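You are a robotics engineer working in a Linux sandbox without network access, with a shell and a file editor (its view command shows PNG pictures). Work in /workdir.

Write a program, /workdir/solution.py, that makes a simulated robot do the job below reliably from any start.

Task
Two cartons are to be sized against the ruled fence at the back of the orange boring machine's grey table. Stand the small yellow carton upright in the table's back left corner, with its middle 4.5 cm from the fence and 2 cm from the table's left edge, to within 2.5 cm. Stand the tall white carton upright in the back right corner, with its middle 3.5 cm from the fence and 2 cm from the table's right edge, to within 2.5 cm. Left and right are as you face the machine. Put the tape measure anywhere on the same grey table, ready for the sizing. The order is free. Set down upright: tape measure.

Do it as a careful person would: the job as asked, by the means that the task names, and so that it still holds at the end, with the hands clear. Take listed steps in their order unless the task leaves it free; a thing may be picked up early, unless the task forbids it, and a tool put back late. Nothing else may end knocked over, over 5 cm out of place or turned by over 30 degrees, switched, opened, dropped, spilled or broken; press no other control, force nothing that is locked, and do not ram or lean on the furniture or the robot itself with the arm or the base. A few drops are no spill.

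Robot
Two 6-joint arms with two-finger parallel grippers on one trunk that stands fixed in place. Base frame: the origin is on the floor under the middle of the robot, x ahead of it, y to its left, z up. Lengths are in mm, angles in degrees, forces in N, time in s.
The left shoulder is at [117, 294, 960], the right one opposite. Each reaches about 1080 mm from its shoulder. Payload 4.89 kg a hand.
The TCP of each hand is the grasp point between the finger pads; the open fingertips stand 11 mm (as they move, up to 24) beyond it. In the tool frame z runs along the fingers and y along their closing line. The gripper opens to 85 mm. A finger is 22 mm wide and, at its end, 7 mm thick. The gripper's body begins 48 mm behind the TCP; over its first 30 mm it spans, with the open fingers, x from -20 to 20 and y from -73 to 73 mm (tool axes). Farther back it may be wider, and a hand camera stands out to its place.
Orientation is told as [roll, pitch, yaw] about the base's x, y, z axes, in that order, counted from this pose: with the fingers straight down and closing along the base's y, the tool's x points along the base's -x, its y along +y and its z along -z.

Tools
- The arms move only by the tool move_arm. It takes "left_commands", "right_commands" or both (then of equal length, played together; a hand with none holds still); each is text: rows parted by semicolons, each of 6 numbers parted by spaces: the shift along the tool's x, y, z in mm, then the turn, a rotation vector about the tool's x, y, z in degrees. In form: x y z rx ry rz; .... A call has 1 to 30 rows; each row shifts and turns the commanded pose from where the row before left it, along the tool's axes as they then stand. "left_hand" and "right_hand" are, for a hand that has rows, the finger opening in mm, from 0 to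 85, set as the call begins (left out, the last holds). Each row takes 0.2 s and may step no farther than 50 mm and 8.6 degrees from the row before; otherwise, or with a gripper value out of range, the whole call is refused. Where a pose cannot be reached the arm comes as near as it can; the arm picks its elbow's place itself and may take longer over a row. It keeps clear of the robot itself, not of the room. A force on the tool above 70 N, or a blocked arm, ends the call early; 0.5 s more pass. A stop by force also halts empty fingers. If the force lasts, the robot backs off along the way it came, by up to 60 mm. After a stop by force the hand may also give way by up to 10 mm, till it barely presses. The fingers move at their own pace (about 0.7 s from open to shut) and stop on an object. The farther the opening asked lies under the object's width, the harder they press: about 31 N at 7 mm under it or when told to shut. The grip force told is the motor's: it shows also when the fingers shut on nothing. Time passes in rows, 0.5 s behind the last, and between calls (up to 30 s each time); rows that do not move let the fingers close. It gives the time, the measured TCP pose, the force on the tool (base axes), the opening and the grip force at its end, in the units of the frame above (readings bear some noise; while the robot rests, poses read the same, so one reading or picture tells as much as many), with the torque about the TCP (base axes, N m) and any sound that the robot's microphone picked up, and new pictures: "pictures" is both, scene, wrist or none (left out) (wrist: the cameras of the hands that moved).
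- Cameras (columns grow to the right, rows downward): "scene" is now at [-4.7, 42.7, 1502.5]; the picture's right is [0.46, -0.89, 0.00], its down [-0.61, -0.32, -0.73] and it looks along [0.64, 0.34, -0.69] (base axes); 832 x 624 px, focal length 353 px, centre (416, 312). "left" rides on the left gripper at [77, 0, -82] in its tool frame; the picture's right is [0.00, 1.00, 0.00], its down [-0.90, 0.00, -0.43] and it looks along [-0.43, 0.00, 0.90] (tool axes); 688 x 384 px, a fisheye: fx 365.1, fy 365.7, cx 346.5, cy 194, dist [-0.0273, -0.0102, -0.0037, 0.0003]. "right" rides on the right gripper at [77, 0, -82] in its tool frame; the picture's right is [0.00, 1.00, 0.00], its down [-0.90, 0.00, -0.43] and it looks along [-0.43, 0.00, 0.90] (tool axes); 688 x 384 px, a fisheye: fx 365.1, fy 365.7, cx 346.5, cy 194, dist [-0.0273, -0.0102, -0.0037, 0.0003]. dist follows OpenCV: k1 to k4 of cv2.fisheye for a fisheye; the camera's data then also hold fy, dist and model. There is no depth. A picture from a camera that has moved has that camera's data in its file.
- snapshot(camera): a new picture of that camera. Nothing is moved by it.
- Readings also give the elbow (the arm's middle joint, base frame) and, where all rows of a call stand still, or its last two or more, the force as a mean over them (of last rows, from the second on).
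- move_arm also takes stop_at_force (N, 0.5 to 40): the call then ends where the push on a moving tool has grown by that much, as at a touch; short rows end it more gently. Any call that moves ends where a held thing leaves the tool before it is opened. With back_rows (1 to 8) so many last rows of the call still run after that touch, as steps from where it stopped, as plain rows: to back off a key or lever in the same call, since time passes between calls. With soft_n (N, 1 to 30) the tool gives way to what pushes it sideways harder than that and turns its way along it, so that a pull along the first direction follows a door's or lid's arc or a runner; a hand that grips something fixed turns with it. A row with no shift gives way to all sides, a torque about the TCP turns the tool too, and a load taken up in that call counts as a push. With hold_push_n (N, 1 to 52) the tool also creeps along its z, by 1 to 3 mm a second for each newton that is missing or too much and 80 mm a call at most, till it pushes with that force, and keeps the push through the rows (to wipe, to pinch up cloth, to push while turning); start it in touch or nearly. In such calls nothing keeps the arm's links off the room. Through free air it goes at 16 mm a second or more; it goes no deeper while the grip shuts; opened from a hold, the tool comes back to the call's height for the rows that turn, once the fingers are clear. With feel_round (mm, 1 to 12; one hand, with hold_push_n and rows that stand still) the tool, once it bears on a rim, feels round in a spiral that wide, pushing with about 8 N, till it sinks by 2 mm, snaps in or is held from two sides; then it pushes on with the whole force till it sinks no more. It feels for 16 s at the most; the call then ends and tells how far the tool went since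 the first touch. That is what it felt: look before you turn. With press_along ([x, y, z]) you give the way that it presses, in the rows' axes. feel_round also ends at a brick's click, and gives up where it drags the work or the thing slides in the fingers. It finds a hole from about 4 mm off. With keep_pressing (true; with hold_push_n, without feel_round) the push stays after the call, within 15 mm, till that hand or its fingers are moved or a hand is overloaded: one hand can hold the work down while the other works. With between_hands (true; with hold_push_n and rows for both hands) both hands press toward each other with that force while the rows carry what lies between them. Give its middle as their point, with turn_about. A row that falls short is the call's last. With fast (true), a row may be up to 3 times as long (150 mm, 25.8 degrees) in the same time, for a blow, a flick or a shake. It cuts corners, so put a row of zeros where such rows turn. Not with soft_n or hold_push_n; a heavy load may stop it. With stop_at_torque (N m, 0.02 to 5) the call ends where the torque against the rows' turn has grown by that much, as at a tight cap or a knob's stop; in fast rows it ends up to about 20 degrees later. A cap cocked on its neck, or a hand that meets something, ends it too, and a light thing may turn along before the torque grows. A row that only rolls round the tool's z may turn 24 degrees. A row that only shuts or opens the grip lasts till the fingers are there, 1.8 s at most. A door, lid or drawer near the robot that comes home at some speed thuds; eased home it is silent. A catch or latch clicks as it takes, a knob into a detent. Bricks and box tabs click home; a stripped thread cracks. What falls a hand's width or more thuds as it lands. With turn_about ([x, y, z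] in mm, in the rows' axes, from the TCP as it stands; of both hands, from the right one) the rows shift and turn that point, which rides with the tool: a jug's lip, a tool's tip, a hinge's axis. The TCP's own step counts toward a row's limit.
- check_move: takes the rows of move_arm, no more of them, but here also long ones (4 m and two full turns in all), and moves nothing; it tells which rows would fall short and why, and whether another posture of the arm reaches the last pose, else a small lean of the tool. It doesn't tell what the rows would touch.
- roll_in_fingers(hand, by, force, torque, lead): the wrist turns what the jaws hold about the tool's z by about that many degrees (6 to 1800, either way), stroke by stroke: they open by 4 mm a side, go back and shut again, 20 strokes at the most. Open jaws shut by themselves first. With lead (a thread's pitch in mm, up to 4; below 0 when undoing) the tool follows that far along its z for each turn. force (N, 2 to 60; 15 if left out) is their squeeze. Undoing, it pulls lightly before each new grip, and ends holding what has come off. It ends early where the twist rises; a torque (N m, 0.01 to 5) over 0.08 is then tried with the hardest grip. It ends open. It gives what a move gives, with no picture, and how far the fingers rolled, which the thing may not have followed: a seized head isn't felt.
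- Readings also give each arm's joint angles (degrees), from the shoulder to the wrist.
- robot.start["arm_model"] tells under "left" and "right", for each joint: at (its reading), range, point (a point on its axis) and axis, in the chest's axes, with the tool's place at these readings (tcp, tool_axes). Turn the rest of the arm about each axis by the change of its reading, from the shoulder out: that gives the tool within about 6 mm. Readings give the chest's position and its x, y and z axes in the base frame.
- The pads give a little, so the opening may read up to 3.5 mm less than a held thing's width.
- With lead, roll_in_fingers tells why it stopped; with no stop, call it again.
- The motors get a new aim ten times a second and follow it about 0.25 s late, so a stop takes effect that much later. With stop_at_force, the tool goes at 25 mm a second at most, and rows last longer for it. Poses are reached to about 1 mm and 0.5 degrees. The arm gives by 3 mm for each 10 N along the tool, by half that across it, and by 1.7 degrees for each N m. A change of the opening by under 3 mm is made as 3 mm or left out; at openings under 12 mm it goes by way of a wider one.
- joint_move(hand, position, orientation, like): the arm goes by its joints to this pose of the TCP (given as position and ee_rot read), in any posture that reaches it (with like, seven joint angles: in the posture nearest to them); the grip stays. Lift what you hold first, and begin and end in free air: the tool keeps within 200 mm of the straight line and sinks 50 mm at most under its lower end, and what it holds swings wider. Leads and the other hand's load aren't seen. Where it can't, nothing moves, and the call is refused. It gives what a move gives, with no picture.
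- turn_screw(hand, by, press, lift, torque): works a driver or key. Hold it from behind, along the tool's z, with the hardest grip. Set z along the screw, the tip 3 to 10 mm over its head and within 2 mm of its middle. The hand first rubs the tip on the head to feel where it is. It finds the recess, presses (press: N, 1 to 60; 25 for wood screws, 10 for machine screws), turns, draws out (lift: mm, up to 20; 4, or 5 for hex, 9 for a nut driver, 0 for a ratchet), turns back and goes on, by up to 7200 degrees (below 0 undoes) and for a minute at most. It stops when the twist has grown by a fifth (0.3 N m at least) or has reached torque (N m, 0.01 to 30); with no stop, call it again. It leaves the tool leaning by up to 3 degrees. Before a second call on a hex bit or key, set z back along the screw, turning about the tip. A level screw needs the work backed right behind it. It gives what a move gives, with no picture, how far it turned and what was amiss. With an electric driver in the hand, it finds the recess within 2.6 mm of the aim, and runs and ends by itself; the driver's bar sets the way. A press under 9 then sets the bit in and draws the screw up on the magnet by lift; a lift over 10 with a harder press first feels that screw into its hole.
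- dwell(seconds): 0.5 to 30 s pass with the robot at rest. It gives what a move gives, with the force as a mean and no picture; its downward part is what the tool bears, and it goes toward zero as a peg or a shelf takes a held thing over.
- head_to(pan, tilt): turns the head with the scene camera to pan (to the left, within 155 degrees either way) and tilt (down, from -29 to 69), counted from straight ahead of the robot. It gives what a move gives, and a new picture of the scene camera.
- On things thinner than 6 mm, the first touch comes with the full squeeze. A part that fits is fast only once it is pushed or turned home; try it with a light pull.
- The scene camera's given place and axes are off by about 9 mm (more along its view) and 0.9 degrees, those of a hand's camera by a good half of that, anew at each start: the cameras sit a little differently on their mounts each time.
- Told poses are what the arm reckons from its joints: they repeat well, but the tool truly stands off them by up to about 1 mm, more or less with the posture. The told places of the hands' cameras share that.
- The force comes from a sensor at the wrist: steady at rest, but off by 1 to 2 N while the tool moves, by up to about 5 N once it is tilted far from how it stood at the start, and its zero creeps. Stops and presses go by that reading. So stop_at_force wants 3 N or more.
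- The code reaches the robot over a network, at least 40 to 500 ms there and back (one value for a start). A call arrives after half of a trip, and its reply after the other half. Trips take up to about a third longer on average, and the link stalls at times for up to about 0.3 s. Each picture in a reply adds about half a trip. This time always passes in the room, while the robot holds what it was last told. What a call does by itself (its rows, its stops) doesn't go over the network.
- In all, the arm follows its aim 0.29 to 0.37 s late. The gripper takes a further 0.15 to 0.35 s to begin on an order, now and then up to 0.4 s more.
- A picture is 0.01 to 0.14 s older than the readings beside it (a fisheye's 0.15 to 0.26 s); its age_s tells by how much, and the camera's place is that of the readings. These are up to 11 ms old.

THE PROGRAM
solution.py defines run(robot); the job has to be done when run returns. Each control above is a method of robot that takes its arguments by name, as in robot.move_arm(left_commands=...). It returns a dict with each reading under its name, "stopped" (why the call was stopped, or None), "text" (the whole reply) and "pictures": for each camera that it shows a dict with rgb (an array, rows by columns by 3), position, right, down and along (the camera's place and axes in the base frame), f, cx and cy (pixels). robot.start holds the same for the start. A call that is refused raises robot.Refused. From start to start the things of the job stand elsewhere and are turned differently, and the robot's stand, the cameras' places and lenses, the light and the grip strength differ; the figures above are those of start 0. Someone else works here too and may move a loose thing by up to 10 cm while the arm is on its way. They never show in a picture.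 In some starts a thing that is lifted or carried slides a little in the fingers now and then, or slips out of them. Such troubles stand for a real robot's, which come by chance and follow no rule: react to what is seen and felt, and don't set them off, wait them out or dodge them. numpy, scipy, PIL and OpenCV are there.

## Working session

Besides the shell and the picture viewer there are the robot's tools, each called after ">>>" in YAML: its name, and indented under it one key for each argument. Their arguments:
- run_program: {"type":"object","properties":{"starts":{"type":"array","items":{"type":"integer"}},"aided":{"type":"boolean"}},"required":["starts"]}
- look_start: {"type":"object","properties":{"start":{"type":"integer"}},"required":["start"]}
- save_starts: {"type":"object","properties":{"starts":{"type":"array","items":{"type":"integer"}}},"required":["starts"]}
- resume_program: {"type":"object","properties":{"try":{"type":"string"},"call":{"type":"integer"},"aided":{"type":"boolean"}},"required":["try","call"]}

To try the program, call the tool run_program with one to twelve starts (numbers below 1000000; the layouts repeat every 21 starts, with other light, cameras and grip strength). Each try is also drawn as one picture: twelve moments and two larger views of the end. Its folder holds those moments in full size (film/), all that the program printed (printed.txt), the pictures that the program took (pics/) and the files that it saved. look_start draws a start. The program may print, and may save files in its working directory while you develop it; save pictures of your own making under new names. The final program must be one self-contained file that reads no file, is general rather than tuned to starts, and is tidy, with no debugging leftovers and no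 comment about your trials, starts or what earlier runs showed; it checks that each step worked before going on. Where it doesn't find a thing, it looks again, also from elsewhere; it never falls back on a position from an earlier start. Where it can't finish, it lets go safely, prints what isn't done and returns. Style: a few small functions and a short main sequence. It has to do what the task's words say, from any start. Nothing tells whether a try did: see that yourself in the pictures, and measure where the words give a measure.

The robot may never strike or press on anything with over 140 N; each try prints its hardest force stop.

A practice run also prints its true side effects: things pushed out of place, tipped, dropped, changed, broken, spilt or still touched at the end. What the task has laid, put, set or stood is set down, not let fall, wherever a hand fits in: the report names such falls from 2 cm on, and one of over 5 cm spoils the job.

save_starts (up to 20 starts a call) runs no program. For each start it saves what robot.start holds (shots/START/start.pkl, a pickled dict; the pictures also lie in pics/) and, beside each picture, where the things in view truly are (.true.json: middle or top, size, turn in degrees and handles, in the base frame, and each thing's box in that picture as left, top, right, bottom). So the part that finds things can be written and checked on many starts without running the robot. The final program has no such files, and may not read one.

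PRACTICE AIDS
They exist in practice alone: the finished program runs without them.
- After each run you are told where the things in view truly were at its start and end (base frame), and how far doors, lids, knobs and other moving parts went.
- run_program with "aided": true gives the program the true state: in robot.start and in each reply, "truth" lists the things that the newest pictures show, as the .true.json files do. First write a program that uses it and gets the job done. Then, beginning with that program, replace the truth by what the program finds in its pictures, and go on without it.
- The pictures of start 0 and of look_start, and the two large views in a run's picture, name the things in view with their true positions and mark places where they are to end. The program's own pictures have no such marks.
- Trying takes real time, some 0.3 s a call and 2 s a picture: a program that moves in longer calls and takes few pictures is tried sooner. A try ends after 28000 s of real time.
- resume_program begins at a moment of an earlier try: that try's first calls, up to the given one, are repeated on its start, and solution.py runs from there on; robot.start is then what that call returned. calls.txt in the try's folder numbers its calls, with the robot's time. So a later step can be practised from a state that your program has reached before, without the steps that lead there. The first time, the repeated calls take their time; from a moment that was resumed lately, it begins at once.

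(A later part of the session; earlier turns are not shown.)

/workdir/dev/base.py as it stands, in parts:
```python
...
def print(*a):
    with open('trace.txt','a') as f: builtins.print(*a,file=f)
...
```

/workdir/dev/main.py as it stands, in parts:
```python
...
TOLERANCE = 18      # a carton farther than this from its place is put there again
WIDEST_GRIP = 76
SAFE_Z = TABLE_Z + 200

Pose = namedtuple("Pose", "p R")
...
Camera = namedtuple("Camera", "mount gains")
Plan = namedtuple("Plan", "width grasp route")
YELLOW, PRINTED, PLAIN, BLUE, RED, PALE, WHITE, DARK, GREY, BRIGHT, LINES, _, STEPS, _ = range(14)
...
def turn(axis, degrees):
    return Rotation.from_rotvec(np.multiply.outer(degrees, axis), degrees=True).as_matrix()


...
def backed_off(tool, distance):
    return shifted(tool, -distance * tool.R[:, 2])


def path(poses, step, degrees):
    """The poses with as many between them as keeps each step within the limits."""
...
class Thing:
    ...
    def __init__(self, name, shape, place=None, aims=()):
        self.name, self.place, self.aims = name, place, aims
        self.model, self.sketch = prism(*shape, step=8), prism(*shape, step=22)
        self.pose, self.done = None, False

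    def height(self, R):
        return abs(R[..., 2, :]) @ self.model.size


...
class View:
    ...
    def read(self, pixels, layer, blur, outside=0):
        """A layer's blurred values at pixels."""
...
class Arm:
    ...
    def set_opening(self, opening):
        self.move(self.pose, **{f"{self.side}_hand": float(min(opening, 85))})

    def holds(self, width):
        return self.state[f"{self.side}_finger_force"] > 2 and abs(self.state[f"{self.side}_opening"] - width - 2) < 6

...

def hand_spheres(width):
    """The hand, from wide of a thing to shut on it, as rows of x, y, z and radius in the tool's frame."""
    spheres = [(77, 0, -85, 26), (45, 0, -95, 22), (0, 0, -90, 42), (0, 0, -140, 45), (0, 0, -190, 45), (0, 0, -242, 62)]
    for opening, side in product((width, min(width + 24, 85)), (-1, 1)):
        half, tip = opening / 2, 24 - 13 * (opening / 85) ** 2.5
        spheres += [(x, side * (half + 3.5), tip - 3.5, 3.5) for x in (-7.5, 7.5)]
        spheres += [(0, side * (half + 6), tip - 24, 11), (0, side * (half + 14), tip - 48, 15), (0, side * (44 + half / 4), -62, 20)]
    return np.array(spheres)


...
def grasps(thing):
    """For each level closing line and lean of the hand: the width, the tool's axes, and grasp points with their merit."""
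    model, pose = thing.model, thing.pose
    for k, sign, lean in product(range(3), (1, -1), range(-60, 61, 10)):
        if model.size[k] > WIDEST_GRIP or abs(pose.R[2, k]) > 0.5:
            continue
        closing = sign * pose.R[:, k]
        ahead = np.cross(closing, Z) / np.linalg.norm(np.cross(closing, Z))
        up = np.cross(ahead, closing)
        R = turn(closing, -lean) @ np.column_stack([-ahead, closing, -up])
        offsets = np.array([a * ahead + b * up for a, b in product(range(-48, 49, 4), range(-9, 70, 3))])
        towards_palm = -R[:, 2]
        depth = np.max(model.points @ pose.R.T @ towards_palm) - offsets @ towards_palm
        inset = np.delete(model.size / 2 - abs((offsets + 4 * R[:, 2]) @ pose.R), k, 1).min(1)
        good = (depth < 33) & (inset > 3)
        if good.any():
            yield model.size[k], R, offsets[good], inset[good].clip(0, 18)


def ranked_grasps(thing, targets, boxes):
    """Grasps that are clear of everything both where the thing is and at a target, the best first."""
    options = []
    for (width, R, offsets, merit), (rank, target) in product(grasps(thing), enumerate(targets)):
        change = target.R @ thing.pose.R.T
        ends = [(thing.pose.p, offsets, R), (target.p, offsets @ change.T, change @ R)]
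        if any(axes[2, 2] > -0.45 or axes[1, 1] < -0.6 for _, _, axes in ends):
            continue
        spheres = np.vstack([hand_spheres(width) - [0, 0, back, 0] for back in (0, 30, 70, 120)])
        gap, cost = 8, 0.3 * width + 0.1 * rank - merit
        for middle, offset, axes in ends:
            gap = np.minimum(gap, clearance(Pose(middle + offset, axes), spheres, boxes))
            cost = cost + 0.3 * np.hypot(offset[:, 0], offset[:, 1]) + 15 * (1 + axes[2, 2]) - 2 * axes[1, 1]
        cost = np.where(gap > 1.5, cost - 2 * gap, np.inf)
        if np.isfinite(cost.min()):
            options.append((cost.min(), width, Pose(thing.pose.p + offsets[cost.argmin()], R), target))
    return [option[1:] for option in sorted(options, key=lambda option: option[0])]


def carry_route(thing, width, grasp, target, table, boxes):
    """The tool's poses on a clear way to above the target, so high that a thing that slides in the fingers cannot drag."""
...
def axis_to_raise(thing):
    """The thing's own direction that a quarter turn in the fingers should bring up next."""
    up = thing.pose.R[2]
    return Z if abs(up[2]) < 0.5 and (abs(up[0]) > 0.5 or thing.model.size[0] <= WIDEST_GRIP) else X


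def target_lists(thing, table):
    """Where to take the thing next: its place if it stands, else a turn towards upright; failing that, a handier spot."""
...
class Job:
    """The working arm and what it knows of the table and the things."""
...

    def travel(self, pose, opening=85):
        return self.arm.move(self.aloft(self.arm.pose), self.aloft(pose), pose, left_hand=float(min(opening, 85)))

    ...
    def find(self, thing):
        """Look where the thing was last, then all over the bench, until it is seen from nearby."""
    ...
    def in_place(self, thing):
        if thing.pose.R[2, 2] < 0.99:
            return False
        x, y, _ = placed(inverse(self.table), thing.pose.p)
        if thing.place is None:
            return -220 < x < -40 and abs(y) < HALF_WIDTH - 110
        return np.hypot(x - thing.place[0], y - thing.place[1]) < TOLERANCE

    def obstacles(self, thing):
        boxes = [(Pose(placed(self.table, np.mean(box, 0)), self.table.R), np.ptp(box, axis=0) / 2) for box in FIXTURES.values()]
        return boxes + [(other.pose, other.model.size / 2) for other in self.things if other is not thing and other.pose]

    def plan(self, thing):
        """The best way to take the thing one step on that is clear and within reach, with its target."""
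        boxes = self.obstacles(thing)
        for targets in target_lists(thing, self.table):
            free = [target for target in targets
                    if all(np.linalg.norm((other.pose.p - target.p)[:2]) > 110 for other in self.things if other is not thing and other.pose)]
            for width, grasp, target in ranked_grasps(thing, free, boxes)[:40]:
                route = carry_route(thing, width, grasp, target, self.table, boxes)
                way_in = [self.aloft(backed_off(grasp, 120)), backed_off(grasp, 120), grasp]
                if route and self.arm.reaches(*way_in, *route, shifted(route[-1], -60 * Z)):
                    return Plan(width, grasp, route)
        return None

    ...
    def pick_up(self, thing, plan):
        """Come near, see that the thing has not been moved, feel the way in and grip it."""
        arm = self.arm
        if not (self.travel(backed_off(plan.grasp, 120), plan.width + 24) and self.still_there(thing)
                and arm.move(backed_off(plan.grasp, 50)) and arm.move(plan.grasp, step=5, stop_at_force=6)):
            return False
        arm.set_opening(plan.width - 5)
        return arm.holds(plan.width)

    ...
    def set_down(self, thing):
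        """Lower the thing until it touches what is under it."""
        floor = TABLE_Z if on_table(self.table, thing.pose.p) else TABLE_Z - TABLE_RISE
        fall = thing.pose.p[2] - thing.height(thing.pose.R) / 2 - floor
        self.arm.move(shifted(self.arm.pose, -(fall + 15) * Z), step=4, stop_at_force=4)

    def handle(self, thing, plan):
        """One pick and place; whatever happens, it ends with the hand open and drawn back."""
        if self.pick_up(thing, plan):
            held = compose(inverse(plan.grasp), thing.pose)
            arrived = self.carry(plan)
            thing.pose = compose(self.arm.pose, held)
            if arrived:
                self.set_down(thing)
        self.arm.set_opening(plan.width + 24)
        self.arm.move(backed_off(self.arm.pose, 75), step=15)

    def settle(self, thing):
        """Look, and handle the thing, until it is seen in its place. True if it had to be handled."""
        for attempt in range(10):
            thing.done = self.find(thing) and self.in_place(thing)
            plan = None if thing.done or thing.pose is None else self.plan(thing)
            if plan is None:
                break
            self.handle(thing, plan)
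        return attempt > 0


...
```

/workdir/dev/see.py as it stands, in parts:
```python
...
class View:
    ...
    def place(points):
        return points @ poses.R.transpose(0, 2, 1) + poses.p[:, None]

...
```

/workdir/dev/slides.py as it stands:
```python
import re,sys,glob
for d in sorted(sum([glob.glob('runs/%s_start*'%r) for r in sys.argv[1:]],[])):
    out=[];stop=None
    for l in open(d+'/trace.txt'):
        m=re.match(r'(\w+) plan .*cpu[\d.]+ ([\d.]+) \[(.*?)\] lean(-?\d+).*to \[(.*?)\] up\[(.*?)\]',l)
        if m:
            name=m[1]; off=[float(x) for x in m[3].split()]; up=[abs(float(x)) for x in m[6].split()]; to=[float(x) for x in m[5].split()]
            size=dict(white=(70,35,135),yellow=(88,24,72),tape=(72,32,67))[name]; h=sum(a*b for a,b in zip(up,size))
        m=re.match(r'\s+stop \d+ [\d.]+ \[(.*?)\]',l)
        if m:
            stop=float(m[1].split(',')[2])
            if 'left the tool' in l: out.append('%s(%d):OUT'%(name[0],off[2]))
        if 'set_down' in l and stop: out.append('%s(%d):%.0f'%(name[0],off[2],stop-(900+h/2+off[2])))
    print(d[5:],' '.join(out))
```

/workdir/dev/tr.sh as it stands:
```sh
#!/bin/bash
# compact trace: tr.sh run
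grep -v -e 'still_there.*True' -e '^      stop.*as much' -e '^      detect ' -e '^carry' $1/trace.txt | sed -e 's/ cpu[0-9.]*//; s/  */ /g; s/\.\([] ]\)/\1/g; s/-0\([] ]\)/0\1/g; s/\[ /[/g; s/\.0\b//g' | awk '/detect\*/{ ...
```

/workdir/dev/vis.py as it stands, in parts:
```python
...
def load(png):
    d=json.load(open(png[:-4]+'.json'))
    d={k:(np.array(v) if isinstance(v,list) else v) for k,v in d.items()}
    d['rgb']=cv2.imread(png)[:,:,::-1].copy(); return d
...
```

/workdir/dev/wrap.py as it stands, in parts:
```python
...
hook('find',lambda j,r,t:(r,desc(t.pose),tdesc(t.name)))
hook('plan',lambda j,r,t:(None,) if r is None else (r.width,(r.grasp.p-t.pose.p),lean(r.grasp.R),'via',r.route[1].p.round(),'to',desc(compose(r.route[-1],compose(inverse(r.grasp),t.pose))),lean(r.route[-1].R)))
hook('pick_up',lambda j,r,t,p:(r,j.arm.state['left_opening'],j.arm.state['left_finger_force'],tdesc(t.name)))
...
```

```bash
cd /workdir; python3 - <<'E'
s=open('dev/main.py').read()
def rep(a,b):
    global s
    assert s.count(a)==1,(s.count(a),a)
    s=s.replace(a,b)
rep('Plan = namedtuple("Plan", "width grasp route")','Plan = namedtuple("Plan", "width opening grasp route")')
rep('        self.pose, self.done = None, False\n','        self.pose, self.misses, self.dropped, self.done = None, 0, False, False\n')
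rep('''def hand_spheres(width):
    """The hand, from wide of a thing to shut on it, as rows of x, y, z and radius in the tool's frame."""''',
'''def hand_spheres(*openings):
    """The hand at these openings, as rows of x, y, z and radius in the tool's frame."""''')
rep('for opening, side in product((width, min(width + 24, 85)), (-1, 1)):','for opening, side in product(openings, (-1, 1)):')
rep('''        spheres += [(x, side * (half + 3.5), tip - 3.5, 3.5) for x in (-7.5, 7.5)]
''','''        spheres += [(x * (11 - r), side * (half + r), tip - back, r) for x in (-1, 1) for back, r in ((3.5, 3.5), (10, 5.5))]
''')
rep('''    """For each level closing line and lean of the hand: the width, the tool's axes, and grasp points with their merit."""
    model, pose = thing.model, thing.pose
    for k, sign, lean in product(range(3), (1, -1), range(-60, 61, 10)):
        if model.size[k] > WIDEST_GRIP or abs(pose.R[2, k]) > 0.5:
            continue
''','''    """For each level closing line, lean and opening of the hand: width, opening, axes, and grasp points with their merit."""
    model, pose = thing.model, thing.pose
    for k, sign, lean, play in product(range(3), (1, -1), range(-60, 61, 10), (24, 12)):
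        if model.size[k] + play > 85 or abs(pose.R[2, k]) > 0.5:
            continue
''')
rep('yield model.size[k], R, offsets[good], inset[good].clip(0, 18)',
    'yield model.size[k], model.size[k] + play, R, offsets[good], inset[good].clip(0, 18) + 0.3 * cover[good] + 0.8 * play')
rep('''        good = (depth < 33) & (inset > 3)
''','''        cover = (thing.height(pose.R) / 2 - offsets[:, 2]).clip(0, 36)
        good = (depth < 33) & (inset > 3)
''')
rep('''    """Grasps that are clear of everything both where the thing is and at a target, the best first."""
    options = []
    for (width, R, offsets, merit), (rank, target) in product(grasps(thing), enumerate(targets)):''',
'''    """Grasps that are clear both where the thing is and at a target, the best first; after misses, roomier and other ones."""
    options, random = [], np.random.default_rng(thing.misses)
    for (width, opening, R, offsets, merit), (rank, target) in product(grasps(thing), enumerate(targets)):''')
rep('hand_spheres(width) - [0, 0, back, 0]','hand_spheres(width, opening) - [0, 0, back, 0]')
rep('gap, cost = 8, 0.3 * width + 0.1 * rank - merit','gap, cost = 8, 0.1 * width + 0.1 * rank - merit + 2 * max(thing.misses - 1, 0) * random.normal()')
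rep('cost - 2 * gap, np.inf','cost - (2 + 2 * thing.misses) * gap, np.inf')
rep('options.append((cost.min(), width, Pose','options.append((cost.min(), width, opening, Pose')
rep('for width, grasp, target in ranked_grasps(thing, free, boxes)[:40]:','for width, opening, grasp, target in ranked_grasps(thing, free, boxes)[:80]:')
rep('return Plan(width, grasp, route)','return Plan(width, opening, grasp, route)')
rep('self.travel(backed_off(plan.grasp, 120), plan.width + 24)','self.travel(backed_off(plan.grasp, 120), plan.opening)')
rep('left_hand=float(min(opening, 85)))','left_hand=float(opening))')
rep('float(min(opening, 85))})','float(opening)})')
rep('''                self.set_down(thing)
        self.arm.set_opening(plan.width + 24)
''','''                self.set_down(thing)
            thing.misses, thing.dropped = 0, not self.arm.holds(plan.width)
        else:
            thing.misses += 1
        self.arm.set_opening(plan.opening)
''')
rep('''        """Look, and handle the thing, until it is seen in its place. True if it had to be handled."""''',
    '''        """Look, and handle the thing, until it is set down and seen in its place. True if it had to be handled."""''')
rep('thing.done = self.find(thing) and self.in_place(thing)','thing.done = self.find(thing) and self.in_place(thing) and not thing.dropped')
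rep('WIDEST_GRIP = 76\n','WIDEST_GRIP = 73\n')
rep('if model.size[k] + play > 85 or','if model.size[k] + play > FULL_OPENING or')
rep('WIDEST_GRIP = 73\n','FULL_OPENING = 85\n')
rep('thing.model.size[0] <= WIDEST_GRIP','thing.model.size[0] < FULL_OPENING')
rep('def travel(self, pose, opening=85):','def travel(self, pose, opening=FULL_OPENING):')
open('dev/main.py','w').write(s)
w=open('dev/wrap.py').read().replace("(r.width,(r.grasp.p-t.pose.p),","(r.width,(r.grasp.p-t.pose.p),").replace("lean(r.route[-1].R)))","lean(r.route[-1].R),'op',r.opening))")
open('dev/wrap.py','w').write(w)
E
cat > dev/pl.py <<'E'
import sys; sys.path.insert(0,'/workdir/dev')
from main import *
import main, time
np.set_printoptions(precision=0,suppress=True)
def lean(R): return 'lean%.0f yaw%.0f'%(np.degrees(np.arctan2(-R[2,0],-R[2,2])),np.degrees(np.arctan2(-R[0,1],R[1,1])))
class R: start={}
def show(k,p,Rm,n=3,misses=0,table=(1035,250),flt=None):
    j=Job(R); j.table=Pose(np.array([*table,900.]),np.eye(3)); t=j.things[k]; t.pose=Pose(np.array(p,float),Rm); t.misses=misses
    for li,targets in enumerate(target_lists(t,j.table)):
        t0=time.time(); o=ranked_grasps(t,targets,j.obstacles(t))
        if flt: o=[x for x in o if flt(x)]
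        print(t.name,p,'list',li,len(o),'%.1fs'%(time.time()-t0),' | '.join('%d/%d %s %s%s'%(w,op,g.p-t.pose.p,lean(g.R),'' if carry_route(t,w,g,tg,j.table,j.obstacles(t)) else ' NOROUTE') for w,op,g,tg in o[:n]))
        if o: break
if __name__=='__main__':
    show(0,(640,230,927.5),turn(Z,180),4)
    show(1,(640,230,893.5),turn(Z,40))
    for m in (0,1,2,3): show(1,(740,568,893.5),turn(Z,-5),misses=m)
    show(1,(728,561,893.5),turn(Z,-6))
    show(2,(620,253,896),turn(Z,180),4)
    show(2,(680,365,872) ,turn(Z,180)@turn(X,90),table=(1086,300))
    show(2,(821,320,944),turn(Z,90)@turn(Y,-90),table=(1086,300))
    show(1,(778,272,916),turn(Z,-118)@turn(X,-90))
    show(0,(850,200,917.5),turn(Z,-170)@turn(X,-90))
E
python3 dev/pl.py
```

```text
white carton (640, 230, 927.5) list 0 50 0.9s 35/59 [ 0.  0. 36.] lean-0 yaw-0 NOROUTE | 35/59 [ 0.  0. 42.] lean-10 yaw-0 NOROUTE | 35/59 [ 0.  0. 42.] lean10 yaw-0 NOROUTE | 35/59 [ 0.  0. 45.] lean-20 yaw-0 NOROUTE
tape measure (640, 230, 893.5) list 0 76 2.2s 32/56 [-6. -5.  0.] lean10 yaw40 | 32/56 [-6. -5.  0.] lean10 yaw40 | 32/56 [-6. -5.  0.] lean10 yaw40
tape measure (740, 568, 893.5) list 0 108 2.7s 32/56 [ 0.  0. 24.] lean10 yaw-5 | 32/56 [ 0.  0. 24.] lean10 yaw-5 | 32/44 [ 0.  0. 18.] lean10 yaw-5
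tape measure (740, 568, 893.5) list 0 108 2.7s 72/84 [0. 0. 3.] lean-20 yaw85 | 72/84 [0. 0. 3.] lean20 yaw85 | 32/56 [ 0.  0. 33.] lean10 yaw-5
tape measure (740, 568, 893.5) list 0 108 2.7s 32/56 [ 0.  0. 33.] lean10 yaw-5 | 72/84 [0. 0. 3.] lean-20 yaw-95 | 72/84 [0. 0. 3.] lean20 yaw85
tape measure (740, 568, 893.5) list 0 108 2.7s 72/84 [0. 0. 3.] lean-20 yaw85 | 32/56 [ 0.  0. 33.] lean20 yaw-5 | 32/56 [ 0.  0. 33.] lean20 yaw-5
tape measure (728, 561, 893.5) list 0 108 2.6s 72/84 [0. 0. 3.] lean-10 yaw84 NOROUTE | 72/84 [0. 0. 3.] lean10 yaw84 NOROUTE | 72/84 [0. 0. 3.] lean10 yaw-96 NOROUTE
yellow carton (620, 253, 896) list 0 20 0.4s 24/48 [0. 0. 6.] lean-0 yaw-0 | 24/48 [ 0.  0. 12.] lean-10 yaw-0 | 24/48 [ 0.  0. 12.] lean10 yaw-0 | 24/48 [ 0.  0. 18.] lean-20 yaw-0 NOROUTE
yellow carton (680, 365, 872) list 0 12 0.3s 72/84 [ 0.  0. 12.] lean40 yaw-0 | 72/84 [ 0.  0. 12.] lean40 yaw-0 | 72/84 [ 0.  0. 12.] lean40 yaw-0
yellow carton (821, 320, 944) list 0 120 1.6s 24/48 [  0. -20.   3.] lean-60 yaw-90 | 24/48 [  0. -20.   3.] lean-60 yaw-90 | 24/48 [  0. -20.   3.] lean-60 yaw-90
tape measure (778, 272, 916) list 0 0 0.4s 
tape measure (778, 272, 916) list 1 75 1.5s 67/79 [0. 0. 9.] lean-0 yaw62 | 67/79 [0. 0. 9.] lean-0 yaw62 | 67/79 [0. 0. 9.] lean-0 yaw62
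white carton (850, 200, 917.5) list 0 54 0.3s 70/82 [  6. -32.   6.] lean-50 yaw-80 NOROUTE | 70/82 [  6. -32.   6.] lean-50 yaw-80 NOROUTE | 70/82 [  6. -35.   6.] lean-60 yaw-80 NOROUTE
```

```bash
cd /workdir; python3 - <<'E'
s=open('dev/pl.py').read()
s=s.replace("if flt: o=[x for x in o if flt(x)]","o=[(w,op,g,tg,i) for i,(w,op,g,tg) in enumerate(o) if carry_route(t,w,g,tg,j.table,j.obstacles(t))]")
s=s.replace("'' if carry_route(t,w,g,tg,j.table,j.obstacles(t)) else ' NOROUTE') for w,op,g,tg in o[:n]","' #%d'%i) for w,op,g,tg,i in o[:n]")
s=s.replace("turn(Z,180),4)","turn(Z,180),6)")
open('dev/pl.py','w').write(s)
E
python3 dev/pl.py
```

```text
white carton (640, 230, 927.5) list 0 15 2.1s 35/59 [ 0.  0. 51.] lean40 yaw-0 #8 | 35/59 [-4.  0. 51.] lean50 yaw-0 #19 | 70/82 [ 0.  0. 39.] lean10 yaw90 #22 | 35/47 [ 0.  0. 51.] lean40 yaw-0 #24 | 70/82 [ 0.  0. 39.] lean20 yaw90 #27 | 35/59 [-8.  0. 45.] lean60 yaw-0 #29
tape measure (640, 230, 893.5) list 0 55 2.6s 32/56 [-6. -5.  0.] lean10 yaw40 #0 | 32/56 [-6. -5.  0.] lean10 yaw40 #1 | 32/56 [-6. -5.  0.] lean10 yaw40 #2
tape measure (740, 568, 893.5) list 0 73 3.6s 32/56 [ 0.  0. 24.] lean10 yaw-5 #0 | 32/56 [ 0.  0. 24.] lean10 yaw-5 #1 | 32/44 [ 0.  0. 18.] lean10 yaw-5 #2
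tape measure (740, 568, 893.5) list 0 73 3.5s 72/84 [0. 0. 3.] lean-20 yaw85 #0 | 72/84 [0. 0. 3.] lean20 yaw85 #1 | 32/56 [ 0.  0. 33.] lean10 yaw-5 #2
tape measure (740, 568, 893.5) list 0 73 3.6s 32/56 [ 0.  0. 33.] lean10 yaw-5 #0 | 72/84 [0. 0. 3.] lean-20 yaw-95 #1 | 72/84 [0. 0. 3.] lean20 yaw85 #2
tape measure (740, 568, 893.5) list 0 73 3.5s 72/84 [0. 0. 3.] lean-20 yaw85 #0 | 32/56 [ 0.  0. 33.] lean20 yaw-5 #1 | 32/56 [ 0.  0. 33.] lean20 yaw-5 #2
tape measure (728, 561, 893.5) list 0 73 3.3s 72/84 [0. 0. 3.] lean-20 yaw84 #3 | 72/84 [0. 0. 3.] lean20 yaw84 #5 | 72/84 [0. 0. 3.] lean20 yaw-96 #6
yellow carton (620, 253, 896) list 0 16 0.5s 24/48 [0. 0. 6.] lean-0 yaw-0 #0 | 24/48 [ 0.  0. 12.] lean-10 yaw-0 #1 | 24/48 [ 0.  0. 12.] lean10 yaw-0 #2 | 24/48 [ 0.  0. 18.] lean20 yaw-0 #4 | 24/48 [ 0.  0. 21.] lean30 yaw-0 #6 | 24/36 [0. 0. 6.] lean-0 yaw-0 #7
yellow carton (680, 365, 872) list 0 12 0.2s 72/84 [ 0.  0. 12.] lean40 yaw-0 #0 | 72/84 [ 0.  0. 12.] lean40 yaw-0 #1 | 72/84 [ 0.  0. 12.] lean40 yaw-0 #2
yellow carton (821, 320, 944) list 0 116 1.6s 24/48 [  0. -20.   3.] lean-60 yaw-90 #0 | 24/48 [  0. -20.   3.] lean-60 yaw-90 #1 | 24/48 [  0. -20.   3.] lean-60 yaw-90 #2
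tape measure (778, 272, 916) list 0 0 0.4s 
tape measure (778, 272, 916) list 1 71 1.6s 67/79 [0. 0. 9.] lean-0 yaw62 #0 | 67/79 [0. 0. 9.] lean-0 yaw62 #1 | 67/79 [0. 0. 9.] lean-0 yaw62 #2
white carton (850, 200, 917.5) list 0 0 1.4s 
white carton (850, 200, 917.5) list 1 45 2.4s 70/82 [-4. 24.  9.] lean40 yaw-80 #12 | 70/82 [-4. 24.  9.] lean40 yaw-80 #13 | 70/82 [-4. 24.  9.] lean40 yaw-80 #14
```

```bash
cd /workdir; python3 - <<'E'
s=open('dev/main.py').read()
def rep(a,b):
    global s
    assert s.count(a)==1,(s.count(a),a)
    s=s.replace(a,b)
rep('''        if model.size[k] + play > FULL_OPENING or abs(pose.R[2, k]) > 0.5:
            continue
''','''        width, opening = model.size[k], min(model.size[k] + play, FULL_OPENING)
        if opening < width + 12 or abs(pose.R[2, k]) > 0.5:
            continue
''')
rep('yield model.size[k], model.size[k] + play, R, offsets[good], inset[good].clip(0, 18) + 0.3 * cover[good] + 0.8 * play',
    'yield width, opening, R, offsets[good], inset[good].clip(0, 18) + 0.3 * cover[good] + 0.8 * (opening - width)')
open('dev/main.py','w').write(s)
E
cat dev/main.py dev/wrap.py > solution.py; python3 -c "import solution"
```

```text
(no output)
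```

>>> run_program:
  starts: [38,21,24,25,27,28,29,31,32,33]
  aided: true

```text
start 38: the program ran to its end; ended at 271 s after 133 calls; force stops 0; side effects: none; picture: runs/016_start38/film.png
truly, at the start (base frame, mm): bouillon box middle [807.0, 711.0, 896.0], turned 180.0 degrees; hinge borer table top [910.0, 250.0, 900.0], turned -90.0 degrees; sash stop box middle [640.0, 230.0, 927.0], turned 180.0 degrees; tape measure middle [726.0, 561.0, 893.0], turned -6.0 degrees; shop rag middle [747.0, -112.0, 861.0], its own corners [[637.0, 3.0, 861.0], [615.0, -195.0, 861.0], [850.0, -222.0, 861.0], [874.0, -24.0, 860.0]], 100% lying open
truly, at the end (base frame, mm): bouillon box middle [979.0, 508.0, 936.0], turned 180.0 degrees; hinge borer table top [910.0, 250.0, 900.0], turned -90.0 degrees; sash stop box middle [986.0, -5.0, 967.0], turned -180.0 degrees; tape measure middle [840.0, 350.0, 933.0], turned 0.0 degrees; cherry cleat middle [675.0, -410.0, 907.0], turned -86.0 degrees; maple cleat middle [675.0, -410.0, 888.0], turned -88.0 degrees; oak cleat middle [675.0, -410.0, 869.0], turned -90.0 degrees
truly, parts that move: hinge borer power switch turns from 0 (shut) to 50 (open) degrees: -0 at the start, -0 to -0 on the way, -0 at the end; hinge borer quill slides from 0 (shut) to 92 (open) mm: -0 at the start, -0 to -0 on the way, -0 at the end; hinge borer bit turns from 0 (shut) to 360 (open) degrees: 0 at the start, 0 to 0 on the way, 0 at the end; hinge borer lever turns from 0 (shut) to 65 (open) degrees: -0 at the start, -0 to -0 on the way, -0 at the end; hinge borer left fence stop slides from 0 (shut) to 140 (open) mm: 55 at the start, 55 to 55 on the way, 55 at the end; hinge borer right fence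 stop slides from 0 (shut) to 140 (open) mm: 55 at the start, 55 to 55 on the way, 55 at the end; drill press power switch turns from 0 (shut) to 50 (open) degrees: -0 at the start, -0 to -0 on the way, -0 at the end; butt hinges drawer slides from 0 (shut) to 360 (open) mm: 0 at the start, 0 to 0 on the way, 0 at the end
The white carton stands in its place.
The tape measure stands in its place.
The yellow carton stands in its place.

start 21: the program ran to its end; ended at 251 s after 112 calls; force stops 0; side effects: none; picture: runs/016_start21/film.png
truly, at the start (base frame, mm): bouillon box middle [623.0, 483.0, 896.0], turned 180.0 degrees; hinge borer table top [910.0, 250.0, 900.0], turned -90.0 degrees; sash stop box middle [617.0, 107.0, 927.0], turned 180.0 degrees; tape measure middle [633.0, 226.0, 893.0], turned -64.0 degrees; shop rag middle [747.0, -112.0, 861.0], its own corners [[637.0, 3.0, 861.0], [615.0, -195.0, 861.0], [850.0, -222.0, 861.0], [874.0, -24.0, 860.0]], 100% lying open; cherry cleat middle [675.0, -410.0, 907.0], turned -86.0 degrees; maple cleat middle [675.0, -410.0, 888.0], turned -88.0 degrees; oak cleat middle [675.0, -410.0, 869.0], turned -90.0 degrees
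truly, at the end (base frame, mm): bouillon box middle [982.0, 506.0, 936.0], turned 180.0 degrees; hinge borer table top [910.0, 250.0, 900.0], turned -90.0 degrees; sash stop box middle [988.0, -6.0, 967.0], turned 180.0 degrees; tape measure middle [839.0, 149.0, 933.0], turned -1.0 degrees; cherry cleat middle [675.0, -410.0, 907.0], turned -86.0 degrees; maple cleat middle [675.0, -410.0, 888.0], turned -88.0 degrees; oak cleat middle [675.0, -410.0, 869.0], turned -90.0 degrees; drill press power switch middle [849.0, -395.0, 1262.0], turned to -0.0 degrees (shut 0.0, open 50.0)
truly, parts that move: hinge borer power switch turns from 0 (shut) to 50 (open) degrees: -0 at the start, -0 to -0 on the way, -0 at the end; hinge borer quill slides from 0 (shut) to 92 (open) mm: -0 at the start, -0 to -0 on the way, -0 at the end; hinge borer bit turns from 0 (shut) to 360 (open) degrees: 0 at the start, 0 to 0 on the way, 0 at the end; hinge borer lever turns from 0 (shut) to 65 (open) degrees: -0 at the start, -0 to -0 on the way, -0 at the end; hinge borer left fence stop slides from 0 (shut) to 140 (open) mm: 55 at the start, 55 to 55 on the way, 55 at the end; hinge borer right fence stop slides from 0 (shut) to 140 (open) mm: 55 at the start, 55 to 55 on the way, 55 at the end; drill press power switch turns from 0 (shut) to 50 (open) degrees: -0 at the start, -0 to -0 on the way, -0 at the end; butt hinges drawer slides from 0 (shut) to 360 (open) mm: 0 at the start, 0 to 0 on the way, 0 at the end
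The white carton stands in its place.
The tape measure stands in its place.
The yellow carton stands in its place.

start 24: the program ran to its end; ended at 242 s after 111 calls; force stops 0; side effects: none; picture: runs/016_start24/film.png
truly, at the start (base frame, mm): bouillon box middle [763.0, 707.0, 896.0], turned -180.0 degrees; hinge borer table top [910.0, 250.0, 900.0], turned -90.0 degrees; sash stop box middle [615.0, 113.0, 927.0], turned -180.0 degrees; tape measure middle [621.0, 268.0, 893.0], turned 17.0 degrees; hinge borer power switch middle [909.0, 200.0, 1167.0], turned to -0.0 degrees (shut 0.0, open 50.0)
truly, at the end (base frame, mm): bouillon box middle [979.0, 506.0, 936.0], turned -180.0 degrees; hinge borer table top [910.0, 250.0, 900.0], turned -90.0 degrees; sash stop box middle [987.0, -7.0, 967.0], turned -180.0 degrees; tape measure middle [838.0, 150.0, 933.0], turned 0.0 degrees; cherry cleat middle [675.0, -410.0, 907.0], turned -86.0 degrees; maple cleat middle [675.0, -410.0, 888.0], turned -88.0 degrees; oak cleat middle [675.0, -410.0, 869.0], turned -90.0 degrees; drill press power switch middle [849.0, -395.0, 1262.0], turned to -0.0 degrees (shut 0.0, open 50.0)
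truly, parts that move: hinge borer power switch turns from 0 (shut) to 50 (open) degrees: -0 at the start, -0 to -0 on the way, -0 at the end; hinge borer quill slides from 0 (shut) to 92 (open) mm: -0 at the start, -0 to -0 on the way, -0 at the end; hinge borer bit turns from 0 (shut) to 360 (open) degrees: 0 at the start, 0 to 0 on the way, 0 at the end; hinge borer lever turns from 0 (shut) to 65 (open) degrees: -0 at the start, -0 to -0 on the way, -0 at the end; hinge borer left fence stop slides from 0 (shut) to 140 (open) mm: 55 at the start, 55 to 55 on the way, 55 at the end; hinge borer right fence stop slides from 0 (shut) to 140 (open) mm: 55 at the start, 55 to 55 on the way, 55 at the end; drill press power switch turns from 0 (shut) to 50 (open) degrees: -0 at the start, -0 to -0 on the way, -0 at the end; butt hinges drawer slides from 0 (shut) to 360 (open) mm: 0 at the start, 0 to 0 on the way, 0 at the end
The white carton stands in its place.
The tape measure stands in its place.
The yellow carton stands in its place.

start 25: the program ran to its end; ended at 198 s after 80 calls; force stops 0; side effects: none; picture: runs/016_start25/film.png
truly, at the start (base frame, mm): bouillon box middle [837.0, 614.0, 896.0], turned 180.0 degrees; hinge borer table top [910.0, 250.0, 900.0], turned -90.0 degrees; sash stop box middle [639.0, 257.0, 927.0], turned 180.0 degrees; tape measure middle [626.0, 391.0, 893.0], turned 96.0 degrees
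truly, at the end (base frame, mm): bouillon box middle [980.0, 509.0, 936.0], turned 180.0 degrees; hinge borer table top [910.0, 250.0, 900.0], turned -90.0 degrees; sash stop box middle [990.0, -5.0, 967.0], turned 180.0 degrees; tape measure middle [844.0, 152.0, 933.0], turned -180.0 degrees; cherry cleat middle [675.0, -410.0, 907.0], turned -86.0 degrees; maple cleat middle [675.0, -410.0, 888.0], turned -88.0 degrees; oak cleat middle [675.0, -410.0, 869.0], turned -90.0 degrees
truly, parts that move: hinge borer power switch turns from 0 (shut) to 50 (open) degrees: -0 at the start, -0 to -0 on the way, -0 at the end; hinge borer quill slides from 0 (shut) to 92 (open) mm: -0 at the start, -0 to -0 on the way, -0 at the end; hinge borer bit turns from 0 (shut) to 360 (open) degrees: 0 at the start, 0 to 0 on the way, 0 at the end; hinge borer lever turns from 0 (shut) to 65 (open) degrees: -0 at the start, -0 to -0 on the way, -0 at the end; hinge borer left fence stop slides from 0 (shut) to 140 (open) mm: 55 at the start, 55 to 55 on the way, 55 at the end; hinge borer right fence stop slides from 0 (shut) to 140 (open) mm: 55 at the start, 55 to 55 on the way, 55 at the end; drill press power switch turns from 0 (shut) to 50 (open) degrees: -0 at the start, -0 to -0 on the way, -0 at the end; butt hinges drawer slides from 0 (shut) to 360 (open) mm: 0 at the start, 0 to 0 on the way, 0 at the end
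The white carton stands in its place.
The tape measure stands in its place.
The yellow carton stands in its place.

start 27: the program ran to its end; ended at 219 s after 81 calls; force stops 0; side effects: none; picture: runs/016_start27/film.png
truly, at the start (base frame, mm): bouillon box middle [653.0, 642.0, 896.0], turned 180.0 degrees; hinge borer table top [910.0, 250.0, 900.0], turned -90.0 degrees; sash stop box middle [640.0, 157.0, 927.0], turned 180.0 degrees; tape measure middle [612.0, 238.0, 893.0], turned -123.0 degrees
truly, at the end (base frame, mm): bouillon box middle [982.0, 506.0, 936.0], turned 179.0 degrees; hinge borer table top [910.0, 250.0, 900.0], turned -90.0 degrees; sash stop box middle [988.0, -7.0, 967.0], turned 179.0 degrees; tape measure middle [837.0, 150.0, 933.0], turned -180.0 degrees; cherry cleat middle [675.0, -410.0, 907.0], turned -86.0 degrees; maple cleat middle [675.0, -410.0, 888.0], turned -88.0 degrees; oak cleat middle [675.0, -410.0, 869.0], turned -90.0 degrees
truly, parts that move: hinge borer power switch turns from 0 (shut) to 50 (open) degrees: -0 at the start, -0 to -0 on the way, -0 at the end; hinge borer quill slides from 0 (shut) to 92 (open) mm: -0 at the start, -0 to -0 on the way, -0 at the end; hinge borer bit turns from 0 (shut) to 360 (open) degrees: 0 at the start, 0 to 0 on the way, 0 at the end; hinge borer lever turns from 0 (shut) to 65 (open) degrees: -0 at the start, -0 to -0 on the way, -0 at the end; hinge borer left fence stop slides from 0 (shut) to 140 (open) mm: 55 at the start, 55 to 55 on the way, 55 at the end; hinge borer right fence stop slides from 0 (shut) to 140 (open) mm: 55 at the start, 55 to 55 on the way, 55 at the end; drill press power switch turns from 0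 (shut) to 50 (open) degrees: -0 at the start, -0 to -0 on the way, -0 at the end; butt hinges drawer slides from 0 (shut) to 360 (open) mm: 0 at the start, 0 to 0 on the way, 0 at the end
The white carton stands in its place.
The tape measure stands in its place.
The yellow carton stands in its place.

start 28: the program ran to its end; ended at 217 s after 90 calls; force stops 0; side effects: none; picture: runs/016_start28/film.png
truly, at the start (base frame, mm): bouillon box middle [694.0, 605.0, 896.0], turned 180.0 degrees; hinge borer table top [910.0, 250.0, 900.0], turned -90.0 degrees; sash stop box middle [613.0, 86.0, 927.0], turned 180.0 degrees; tape measure middle [614.0, 324.0, 893.0], turned -93.0 degrees; shop rag middle [747.0, -112.0, 861.0], its own corners [[637.0, 3.0, 861.0], [615.0, -195.0, 861.0], [850.0, -222.0, 861.0], [874.0, -24.0, 860.0]], 100% lying open
truly, at the end (base frame, mm): bouillon box middle [979.0, 507.0, 936.0], turned -180.0 degrees; hinge borer table top [910.0, 250.0, 900.0], turned -90.0 degrees; sash stop box middle [992.0, -7.0, 967.0], turned 179.0 degrees; tape measure middle [840.0, 152.0, 933.0], turned -180.0 degrees; cherry cleat middle [675.0, -410.0, 907.0], turned -86.0 degrees; maple cleat middle [675.0, -410.0, 888.0], turned -88.0 degrees; oak cleat middle [675.0, -410.0, 869.0], turned -90.0 degrees; drill press power switch middle [849.0, -395.0, 1262.0], turned to -0.0 degrees (shut 0.0, open 50.0)
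truly, parts that move: hinge borer power switch turns from 0 (shut) to 50 (open) degrees: -0 at the start, -0 to -0 on the way, -0 at the end; hinge borer quill slides from 0 (shut) to 92 (open) mm: -0 at the start, -0 to -0 on the way, -0 at the end; hinge borer bit turns from 0 (shut) to 360 (open) degrees: 0 at the start, 0 to 0 on the way, 0 at the end; hinge borer lever turns from 0 (shut) to 65 (open) degrees: -0 at the start, -0 to -0 on the way, -0 at the end; hinge borer left fence stop slides from 0 (shut) to 140 (open) mm: 55 at the start, 55 to 55 on the way, 55 at the end; hinge borer right fence stop slides from 0 (shut) to 140 (open) mm: 55 at the start, 55 to 55 on the way, 55 at the end; drill press power switch turns from 0 (shut) to 50 (open) degrees: -0 at the start, -0 to -0 on the way, -0 at the end; butt hinges drawer slides from 0 (shut) to 360 (open) mm: 0 at the start, 0 to 0 on the way, 0 at the end
The white carton stands in its place.
The tape measure stands in its place.
The yellow carton stands in its place.

start 29: the program ran to its end; ended at 179 s after 85 calls; force stops 0; side effects: none; picture: runs/016_start29/film.png
truly, at the start (base frame, mm): bouillon box middle [672.0, 436.0, 896.0], turned 180.0 degrees; hinge borer table top [960.0, 300.0, 900.0], turned -90.0 degrees; sash stop box middle [671.0, 190.0, 927.0], turned 180.0 degrees; tape measure middle [680.0, 305.0, 893.0], turned -88.0 degrees
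truly, at the end (base frame, mm): bouillon box middle [1032.0, 559.0, 936.0], turned 180.0 degrees; hinge borer table top [960.0, 300.0, 900.0], turned -90.0 degrees; sash stop box middle [1038.0, 44.0, 967.0], turned 179.0 degrees; tape measure middle [889.0, 200.0, 933.0], turned 0.0 degrees; cherry cleat middle [725.0, -360.0, 907.0], turned -86.0 degrees; maple cleat middle [725.0, -360.0, 888.0], turned -88.0 degrees
truly, parts that move: hinge borer power switch turns from 0 (shut) to 50 (open) degrees: -0 at the start, -0 to -0 on the way, -0 at the end; hinge borer quill slides from 0 (shut) to 92 (open) mm: -0 at the start, -0 to -0 on the way, -0 at the end; hinge borer bit turns from 0 (shut) to 360 (open) degrees: 0 at the start, 0 to 0 on the way, 0 at the end; hinge borer lever turns from 0 (shut) to 65 (open) degrees: -0 at the start, -0 to -0 on the way, -0 at the end; hinge borer left fence stop slides from 0 (shut) to 140 (open) mm: 55 at the start, 55 to 55 on the way, 55 at the end; hinge borer right fence stop slides from 0 (shut) to 140 (open) mm: 55 at the start, 55 to 55 on the way, 55 at the end; butt hinges drawer slides from 0 (shut) to 360 (open) mm: 0 at the start, 0 to 0 on the way, 0 at the end; drill press bit turns from 0 (shut) to 360 (open) degrees: 0 at the start, 0 to 0 on the way, 0 at the end
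The white carton stands in its place.
The tape measure stands in its place.
The yellow carton stands in its place.

start 31: the program ran to its end; ended at 187 s after 88 calls; force stops 0; side effects: none; picture: runs/016_start31/film.png
truly, at the start (base frame, mm): bouillon box middle [732.0, 596.0, 896.0], turned 180.0 degrees; hinge borer table top [910.0, 250.0, 900.0], turned -90.0 degrees; sash stop box middle [624.0, 87.0, 927.0], turned 180.0 degrees; tape measure middle [624.0, 421.0, 893.0], turned -21.0 degrees; shop rag middle [747.0, -112.0, 861.0], its own corners [[637.0, 3.0, 861.0], [615.0, -195.0, 861.0], [850.0, -222.0, 861.0], [874.0, -24.0, 860.0]], 100% lying open
truly, at the end (base frame, mm): bouillon box middle [978.0, 507.0, 936.0], turned -180.0 degrees; hinge borer table top [910.0, 250.0, 900.0], turned -90.0 degrees; sash stop box middle [991.0, -5.0, 967.0], turned -179.0 degrees; tape measure middle [838.0, 149.0, 933.0], turned 0.0 degrees; cherry cleat middle [675.0, -410.0, 907.0], turned -86.0 degrees; maple cleat middle [675.0, -410.0, 888.0], turned -88.0 degrees; oak cleat middle [675.0, -410.0, 869.0], turned -90.0 degrees
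truly, parts that move: hinge borer power switch turns from 0 (shut) to 50 (open) degrees: -0 at the start, -0 to -0 on the way, -0 at the end; hinge borer quill slides from 0 (shut) to 92 (open) mm: -0 at the start, -0 to -0 on the way, -0 at the end; hinge borer bit turns from 0 (shut) to 360 (open) degrees: 0 at the start, 0 to 0 on the way, 0 at the end; hinge borer lever turns from 0 (shut) to 65 (open) degrees: -0 at the start, -0 to -0 on the way, -0 at the end; hinge borer left fence stop slides from 0 (shut) to 140 (open) mm: 55 at the start, 55 to 55 on the way, 55 at the end; hinge borer right fence stop slides from 0 (shut) to 140 (open) mm: 55 at the start, 55 to 55 on the way, 55 at the end; drill press power switch turns from 0 (shut) to 50 (open) degrees: -0 at the start, -0 to -0 on the way, -0 at the end; butt hinges drawer slides from 0 (shut) to 360 (open) mm: 0 at the start, 0 to 0 on the way, 0 at the end
The white carton stands in its place.
The tape measure stands in its place.
The yellow carton stands in its place.

start 32: the program ran to its end; ended at 198 s after 80 calls; force stops 0; side effects: none; picture: runs/016_start32/film.png
truly, at the start (base frame, mm): bouillon box middle [705.0, 647.0, 896.0], turned 180.0 degrees; hinge borer table top [910.0, 250.0, 900.0], turned -90.0 degrees; sash stop box middle [634.0, 136.0, 927.0], turned 180.0 degrees; tape measure middle [617.0, 315.0, 893.0], turned -88.0 degrees; shop rag middle [747.0, -112.0, 861.0], its own corners [[637.0, 3.0, 861.0], [615.0, -195.0, 861.0], [850.0, -222.0, 861.0], [874.0, -24.0, 860.0]], 100% lying open; hinge borer power switch middle [909.0, 200.0, 1167.0], turned to -0.0 degrees (shut 0.0, open 50.0)
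truly, at the end (base frame, mm): bouillon box middle [979.0, 507.0, 936.0], turned 180.0 degrees; hinge borer table top [910.0, 250.0, 900.0], turned -90.0 degrees; sash stop box middle [991.0, -6.0, 967.0], turned 180.0 degrees; tape measure middle [843.0, 150.0, 933.0], turned -180.0 degrees; cherry cleat middle [675.0, -410.0, 907.0], turned -86.0 degrees; maple cleat middle [675.0, -410.0, 888.0], turned -88.0 degrees; oak cleat middle [675.0, -410.0, 869.0], turned -90.0 degrees; drill press power switch middle [849.0, -395.0, 1262.0], turned to -0.0 degrees (shut 0.0, open 50.0)
truly, parts that move: hinge borer power switch turns from 0 (shut) to 50 (open) degrees: -0 at the start, -0 to -0 on the way, -0 at the end; hinge borer quill slides from 0 (shut) to 92 (open) mm: -0 at the start, -0 to -0 on the way, -0 at the end; hinge borer bit turns from 0 (shut) to 360 (open) degrees: 0 at the start, 0 to 0 on the way, 0 at the end; hinge borer lever turns from 0 (shut) to 65 (open) degrees: -0 at the start, -0 to -0 on the way, -0 at the end; hinge borer left fence stop slides from 0 (shut) to 140 (open) mm: 55 at the start, 55 to 55 on the way, 55 at the end; hinge borer right fence stop slides from 0 (shut) to 140 (open) mm: 55 at the start, 55 to 55 on the way, 55 at the end; drill press power switch turns from 0 (shut) to 50 (open) degrees: -0 at the start, -0 to -0 on the way, -0 at the end; butt hinges drawer slides from 0 (shut) to 360 (open) mm: 0 at the start, 0 to 0 on the way, 0 at the end
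The white carton stands in its place.
The tape measure stands in its place.
The yellow carton stands in its place.

start 33: the program ran to its end; ended at 397 s after 153 calls; force stops 0; side effects: none; picture: runs/016_start33/film.png
truly, at the start (base frame, mm): bouillon box middle [684.0, 665.0, 896.0], turned 180.0 degrees; hinge borer table top [910.0, 250.0, 900.0], turned -90.0 degrees; sash stop box middle [639.0, 260.0, 927.0], turned 180.0 degrees; tape measure middle [645.0, 565.0, 893.0], turned 55.0 degrees; shop rag middle [747.0, -112.0, 861.0], its own corners [[637.0, 3.0, 861.0], [615.0, -195.0, 861.0], [850.0, -222.0, 861.0], [874.0, -24.0, 860.0]], 100% lying open
truly, at the end (base frame, mm): bouillon box middle [981.0, 507.0, 936.0], turned -180.0 degrees; hinge borer table top [910.0, 250.0, 900.0], turned -90.0 degrees; sash stop box middle [988.0, -7.0, 967.0], turned 180.0 degrees; tape measure middle [839.0, 150.0, 933.0], turned 179.0 degrees; cherry cleat middle [675.0, -410.0, 907.0], turned -86.0 degrees; maple cleat middle [675.0, -410.0, 888.0], turned -88.0 degrees; oak cleat middle [675.0, -410.0, 869.0], turned -90.0 degrees
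truly, parts that move: hinge borer power switch turns from 0 (shut) to 50 (open) degrees: -0 at the start, -0 to -0 on the way, -0 at the end; hinge borer quill slides from 0 (shut) to 92 (open) mm: -0 at the start, -0 to -0 on the way, -0 at the end; hinge borer bit turns from 0 (shut) to 360 (open) degrees: 0 at the start, 0 to 0 on the way, 0 at the end; hinge borer lever turns from 0 (shut) to 65 (open) degrees: -0 at the start, -0 to -0 on the way, -0 at the end; hinge borer left fence stop slides from 0 (shut) to 140 (open) mm: 55 at the start, 55 to 55 on the way, 55 at the end; hinge borer right fence stop slides from 0 (shut) to 140 (open) mm: 55 at the start, 55 to 55 on the way, 55 at the end; drill press power switch turns from 0 (shut) to 50 (open) degrees: -0 at the start, -0 to -0 on the way, -0 at the end; butt hinges drawer slides from 0 (shut) to 360 (open) mm: 0 at the start, 0 to 0 on the way, 0 at the end
The white carton stands in its place.
The tape measure stands in its place.
The yellow carton stands in its place.
```

```bash
cd /workdir; python3 dev/slides.py 016; grep -H -e 'still_there.*False' -e 'pick_up.*False' -e 'SHORT' -e ' None' runs/016_start*/trace.txt | cut -c1-190; dev/tr.sh runs/016_start33 150 | grep -v plan | head -36
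```

```text
016_start21 w(51):1 t(0):OUT t(3):0 y(12):OUT y(12):-1
016_start24 w(51):OUT w(51):-0 t(3):0 y(12):8
016_start25 w(51):1 t(12):-0 y(12):4
016_start27 w(51):2 t(3):-1 y(12):-0
016_start28 w(51):0 t(0):-0 y(12):1
016_start29 w(51):2 t(15):-0 y(21):1
016_start31 w(51):-1 t(3):-0 y(12):-0
016_start32 w(51):0 t(0):55 y(12):6
016_start33 w(51):0 t(3):OUT t(9):0 t(9):OUT t(9):-7 t(0):-0 y(12):OUT y(12):5
016_start38 w(51):OUT w(51):37 t(3):0 y(12):OUT y(12):8
survey #1-9 16s True [1035 249 900] up[0 0 1] yaw0 [0.2 0.2 -0.4 1.2 -2.3 -2.1] [11.1 10.6 10 ]
white find #9-13 26s True [638 259 928] up[0 0 1] yaw180 TRUE [639 260 927] y180 t0 sc 0.65
white pick_up #16-21 46s True 36.4 12.1 TRUE [639 259 928] y180 t0
white set_down #22-23 57s TRUE [988 -7 968] y180 t0
white find #25-29 66s True [987 -7 968] up[0 0 1] yaw-1 TRUE [988 -7 967] y180 t0 sc 0.55
tape find #29-33 78s True [645 566 894] up[0 0 1] yaw-125 TRUE [645 565 893] y55 t1 sc 0.45
tape pick_up #34-39 99s True 32.3 17.6 TRUE [645 565 894] y54 t0
 stop 40 103.6 [795.9, 309, 995.9] [-1, -0.9, -0.1] stopped in row 21 (left hand): the held thing left the tool; the commanded pose 
tape find #42-46 113s True [805 323 916] up[0 1 0] yaw35 TRUE [805 323 916] y35 t90 sc 0.52
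tape pick_up #47-52 136s True 66.8 18.1 TRUE [805 323 916] y35 t90
tape set_down #53-54 142s TRUE [770 270 916] y0 t90
tape find #56-60 151s True [770 269 916] up[0 1 0] yaw1 TRUE [770 270 916] y0 t90 sc 0.52
tape pick_up #61-66 172s True 72 17.5 TRUE [771 270 916] y-1 t90
 stop 67 173.5 [770, 269.4, 994.5] [-1.3, -0.8, 1.3] stopped in row 5 (left hand): the held thing left the tool; the commanded pose i
tape find #69-73 185s True [771 269 916] up[0 1 0] yaw1 TRUE [771 270 916] y0 t90 sc 0.53
tape pick_up #74-79 206s True 72 17.8 TRUE [771 270 916] y0 t90
tape set_down #80-81 216s TRUE [770 270 934] y90 t1
tape find #83-87 225s True [769 269 934] up[0 0 1] yaw90 TRUE [769 270 933] y89 t1 sc 0.52
tape pick_up #88-93 249s True 33.6 17.6 TRUE [768 270 934] y89 t0
tape set_down #94-95 258s TRUE [839 150 934] y179 t1
tape find #97-101 268s True [839 150 934] up[0 0 1] yaw-1 TRUE [839 150 933] y179 t1 sc 0.54
yellow find #101-105 278s True [682 665 896] up[0 0 1] yaw180 TRUE [684 665 896] y180 t0 sc 0.42
yellow pick_up #108-113 296s True 23.7 11.2 TRUE [684 665 896] y180 t0
 stop 114 301.9 [955.6, 501.9, 1000.4] [-0.1, -1.3, 0] stopped in row 27 (left hand): the held thing left the tool; the commanded pose 
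yellow find #116-124 322s True [895 491 936] up[0 0 1] yaw-180 TRUE [896 492 936] y180 t0 sc 0.44 0.45
yellow pick_up #127-132 341s True 23.7 10.1 TRUE [896 491 936] y-180 t0
yellow set_down #133-134 348s TRUE [981 507 936] y-180 t0
yellow find #136-140 358s True [980 507 936] up[0 0 1] yaw-180 TRUE [981 507 936] y-180 t0 sc 0.46
white find #140-144 369s True [988 -7 968] up[0 0 1] yaw0 TRUE [988 -7 967] y180 t0 sc 0.46
tape find #144-148 378s True [841 150 934] up[0 0 1] yaw0 TRUE [839 150 933] y179 t1 sc 0.52
yellow find #148-152 389s True [980 507 936] up[0 0 1] yaw-180 TRUE [981 507 936] y-180 t0 sc 0.47
```

```bash
cd /workdir; cat > dev/moved.py <<'E'
import sys,glob,pickle,numpy as np
for d in sorted(sum([glob.glob('runs/%s_start*'%r) for r in sys.argv[1:]],[])):
    L=pickle.load(open(d+'/log.pkl','rb')); last={}; touched=set(); out=[]; empty=0
    for tag,cam,p,truth,meta in L:
        empty+=not truth
        for t in truth or []:
            c=np.array(t.get('centre',t.get('top',[0,0,0]))); n=t['name']
            if n in last and np.linalg.norm(c-last[n])>12 and n not in touched: out.append('%s moved %s by #%d(%s)'%(n,(c-last[n]).round(),meta['n'],tag))
            last[n]=c
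        if 'still_there' in tag: touched.add({'white':'sash stop box','yellow':'bouillon box','tape':'tape measure'}[tag.split()[0]])
    print(d[5:],len(L),'empty',empty,out)
E
python3 dev/moved.py 010 015 016
```

```text
010_start1 31 empty 0 []
010_start13 25 empty 0 []
010_start17 30 empty 0 []
010_start5 37 empty 0 []
010_start8 25 empty 0 []
010_start9 36 empty 11 []
015_start21 38 empty 0 []
015_start22 28 empty 0 []
015_start23 25 empty 0 []
015_start26 34 empty 0 []
015_start30 25 empty 0 []
015_start38 152 empty 0 []
015_start5 28 empty 0 []
015_start9 35 empty 0 []
016_start21 31 empty 0 []
016_start24 30 empty 0 []
016_start25 25 empty 0 []
016_start27 25 empty 0 []
016_start28 25 empty 0 []
016_start29 25 empty 0 []
016_start31 25 empty 0 []
016_start32 25 empty 0 []
016_start33 42 empty 0 []
016_start38 35 empty 0 []
```

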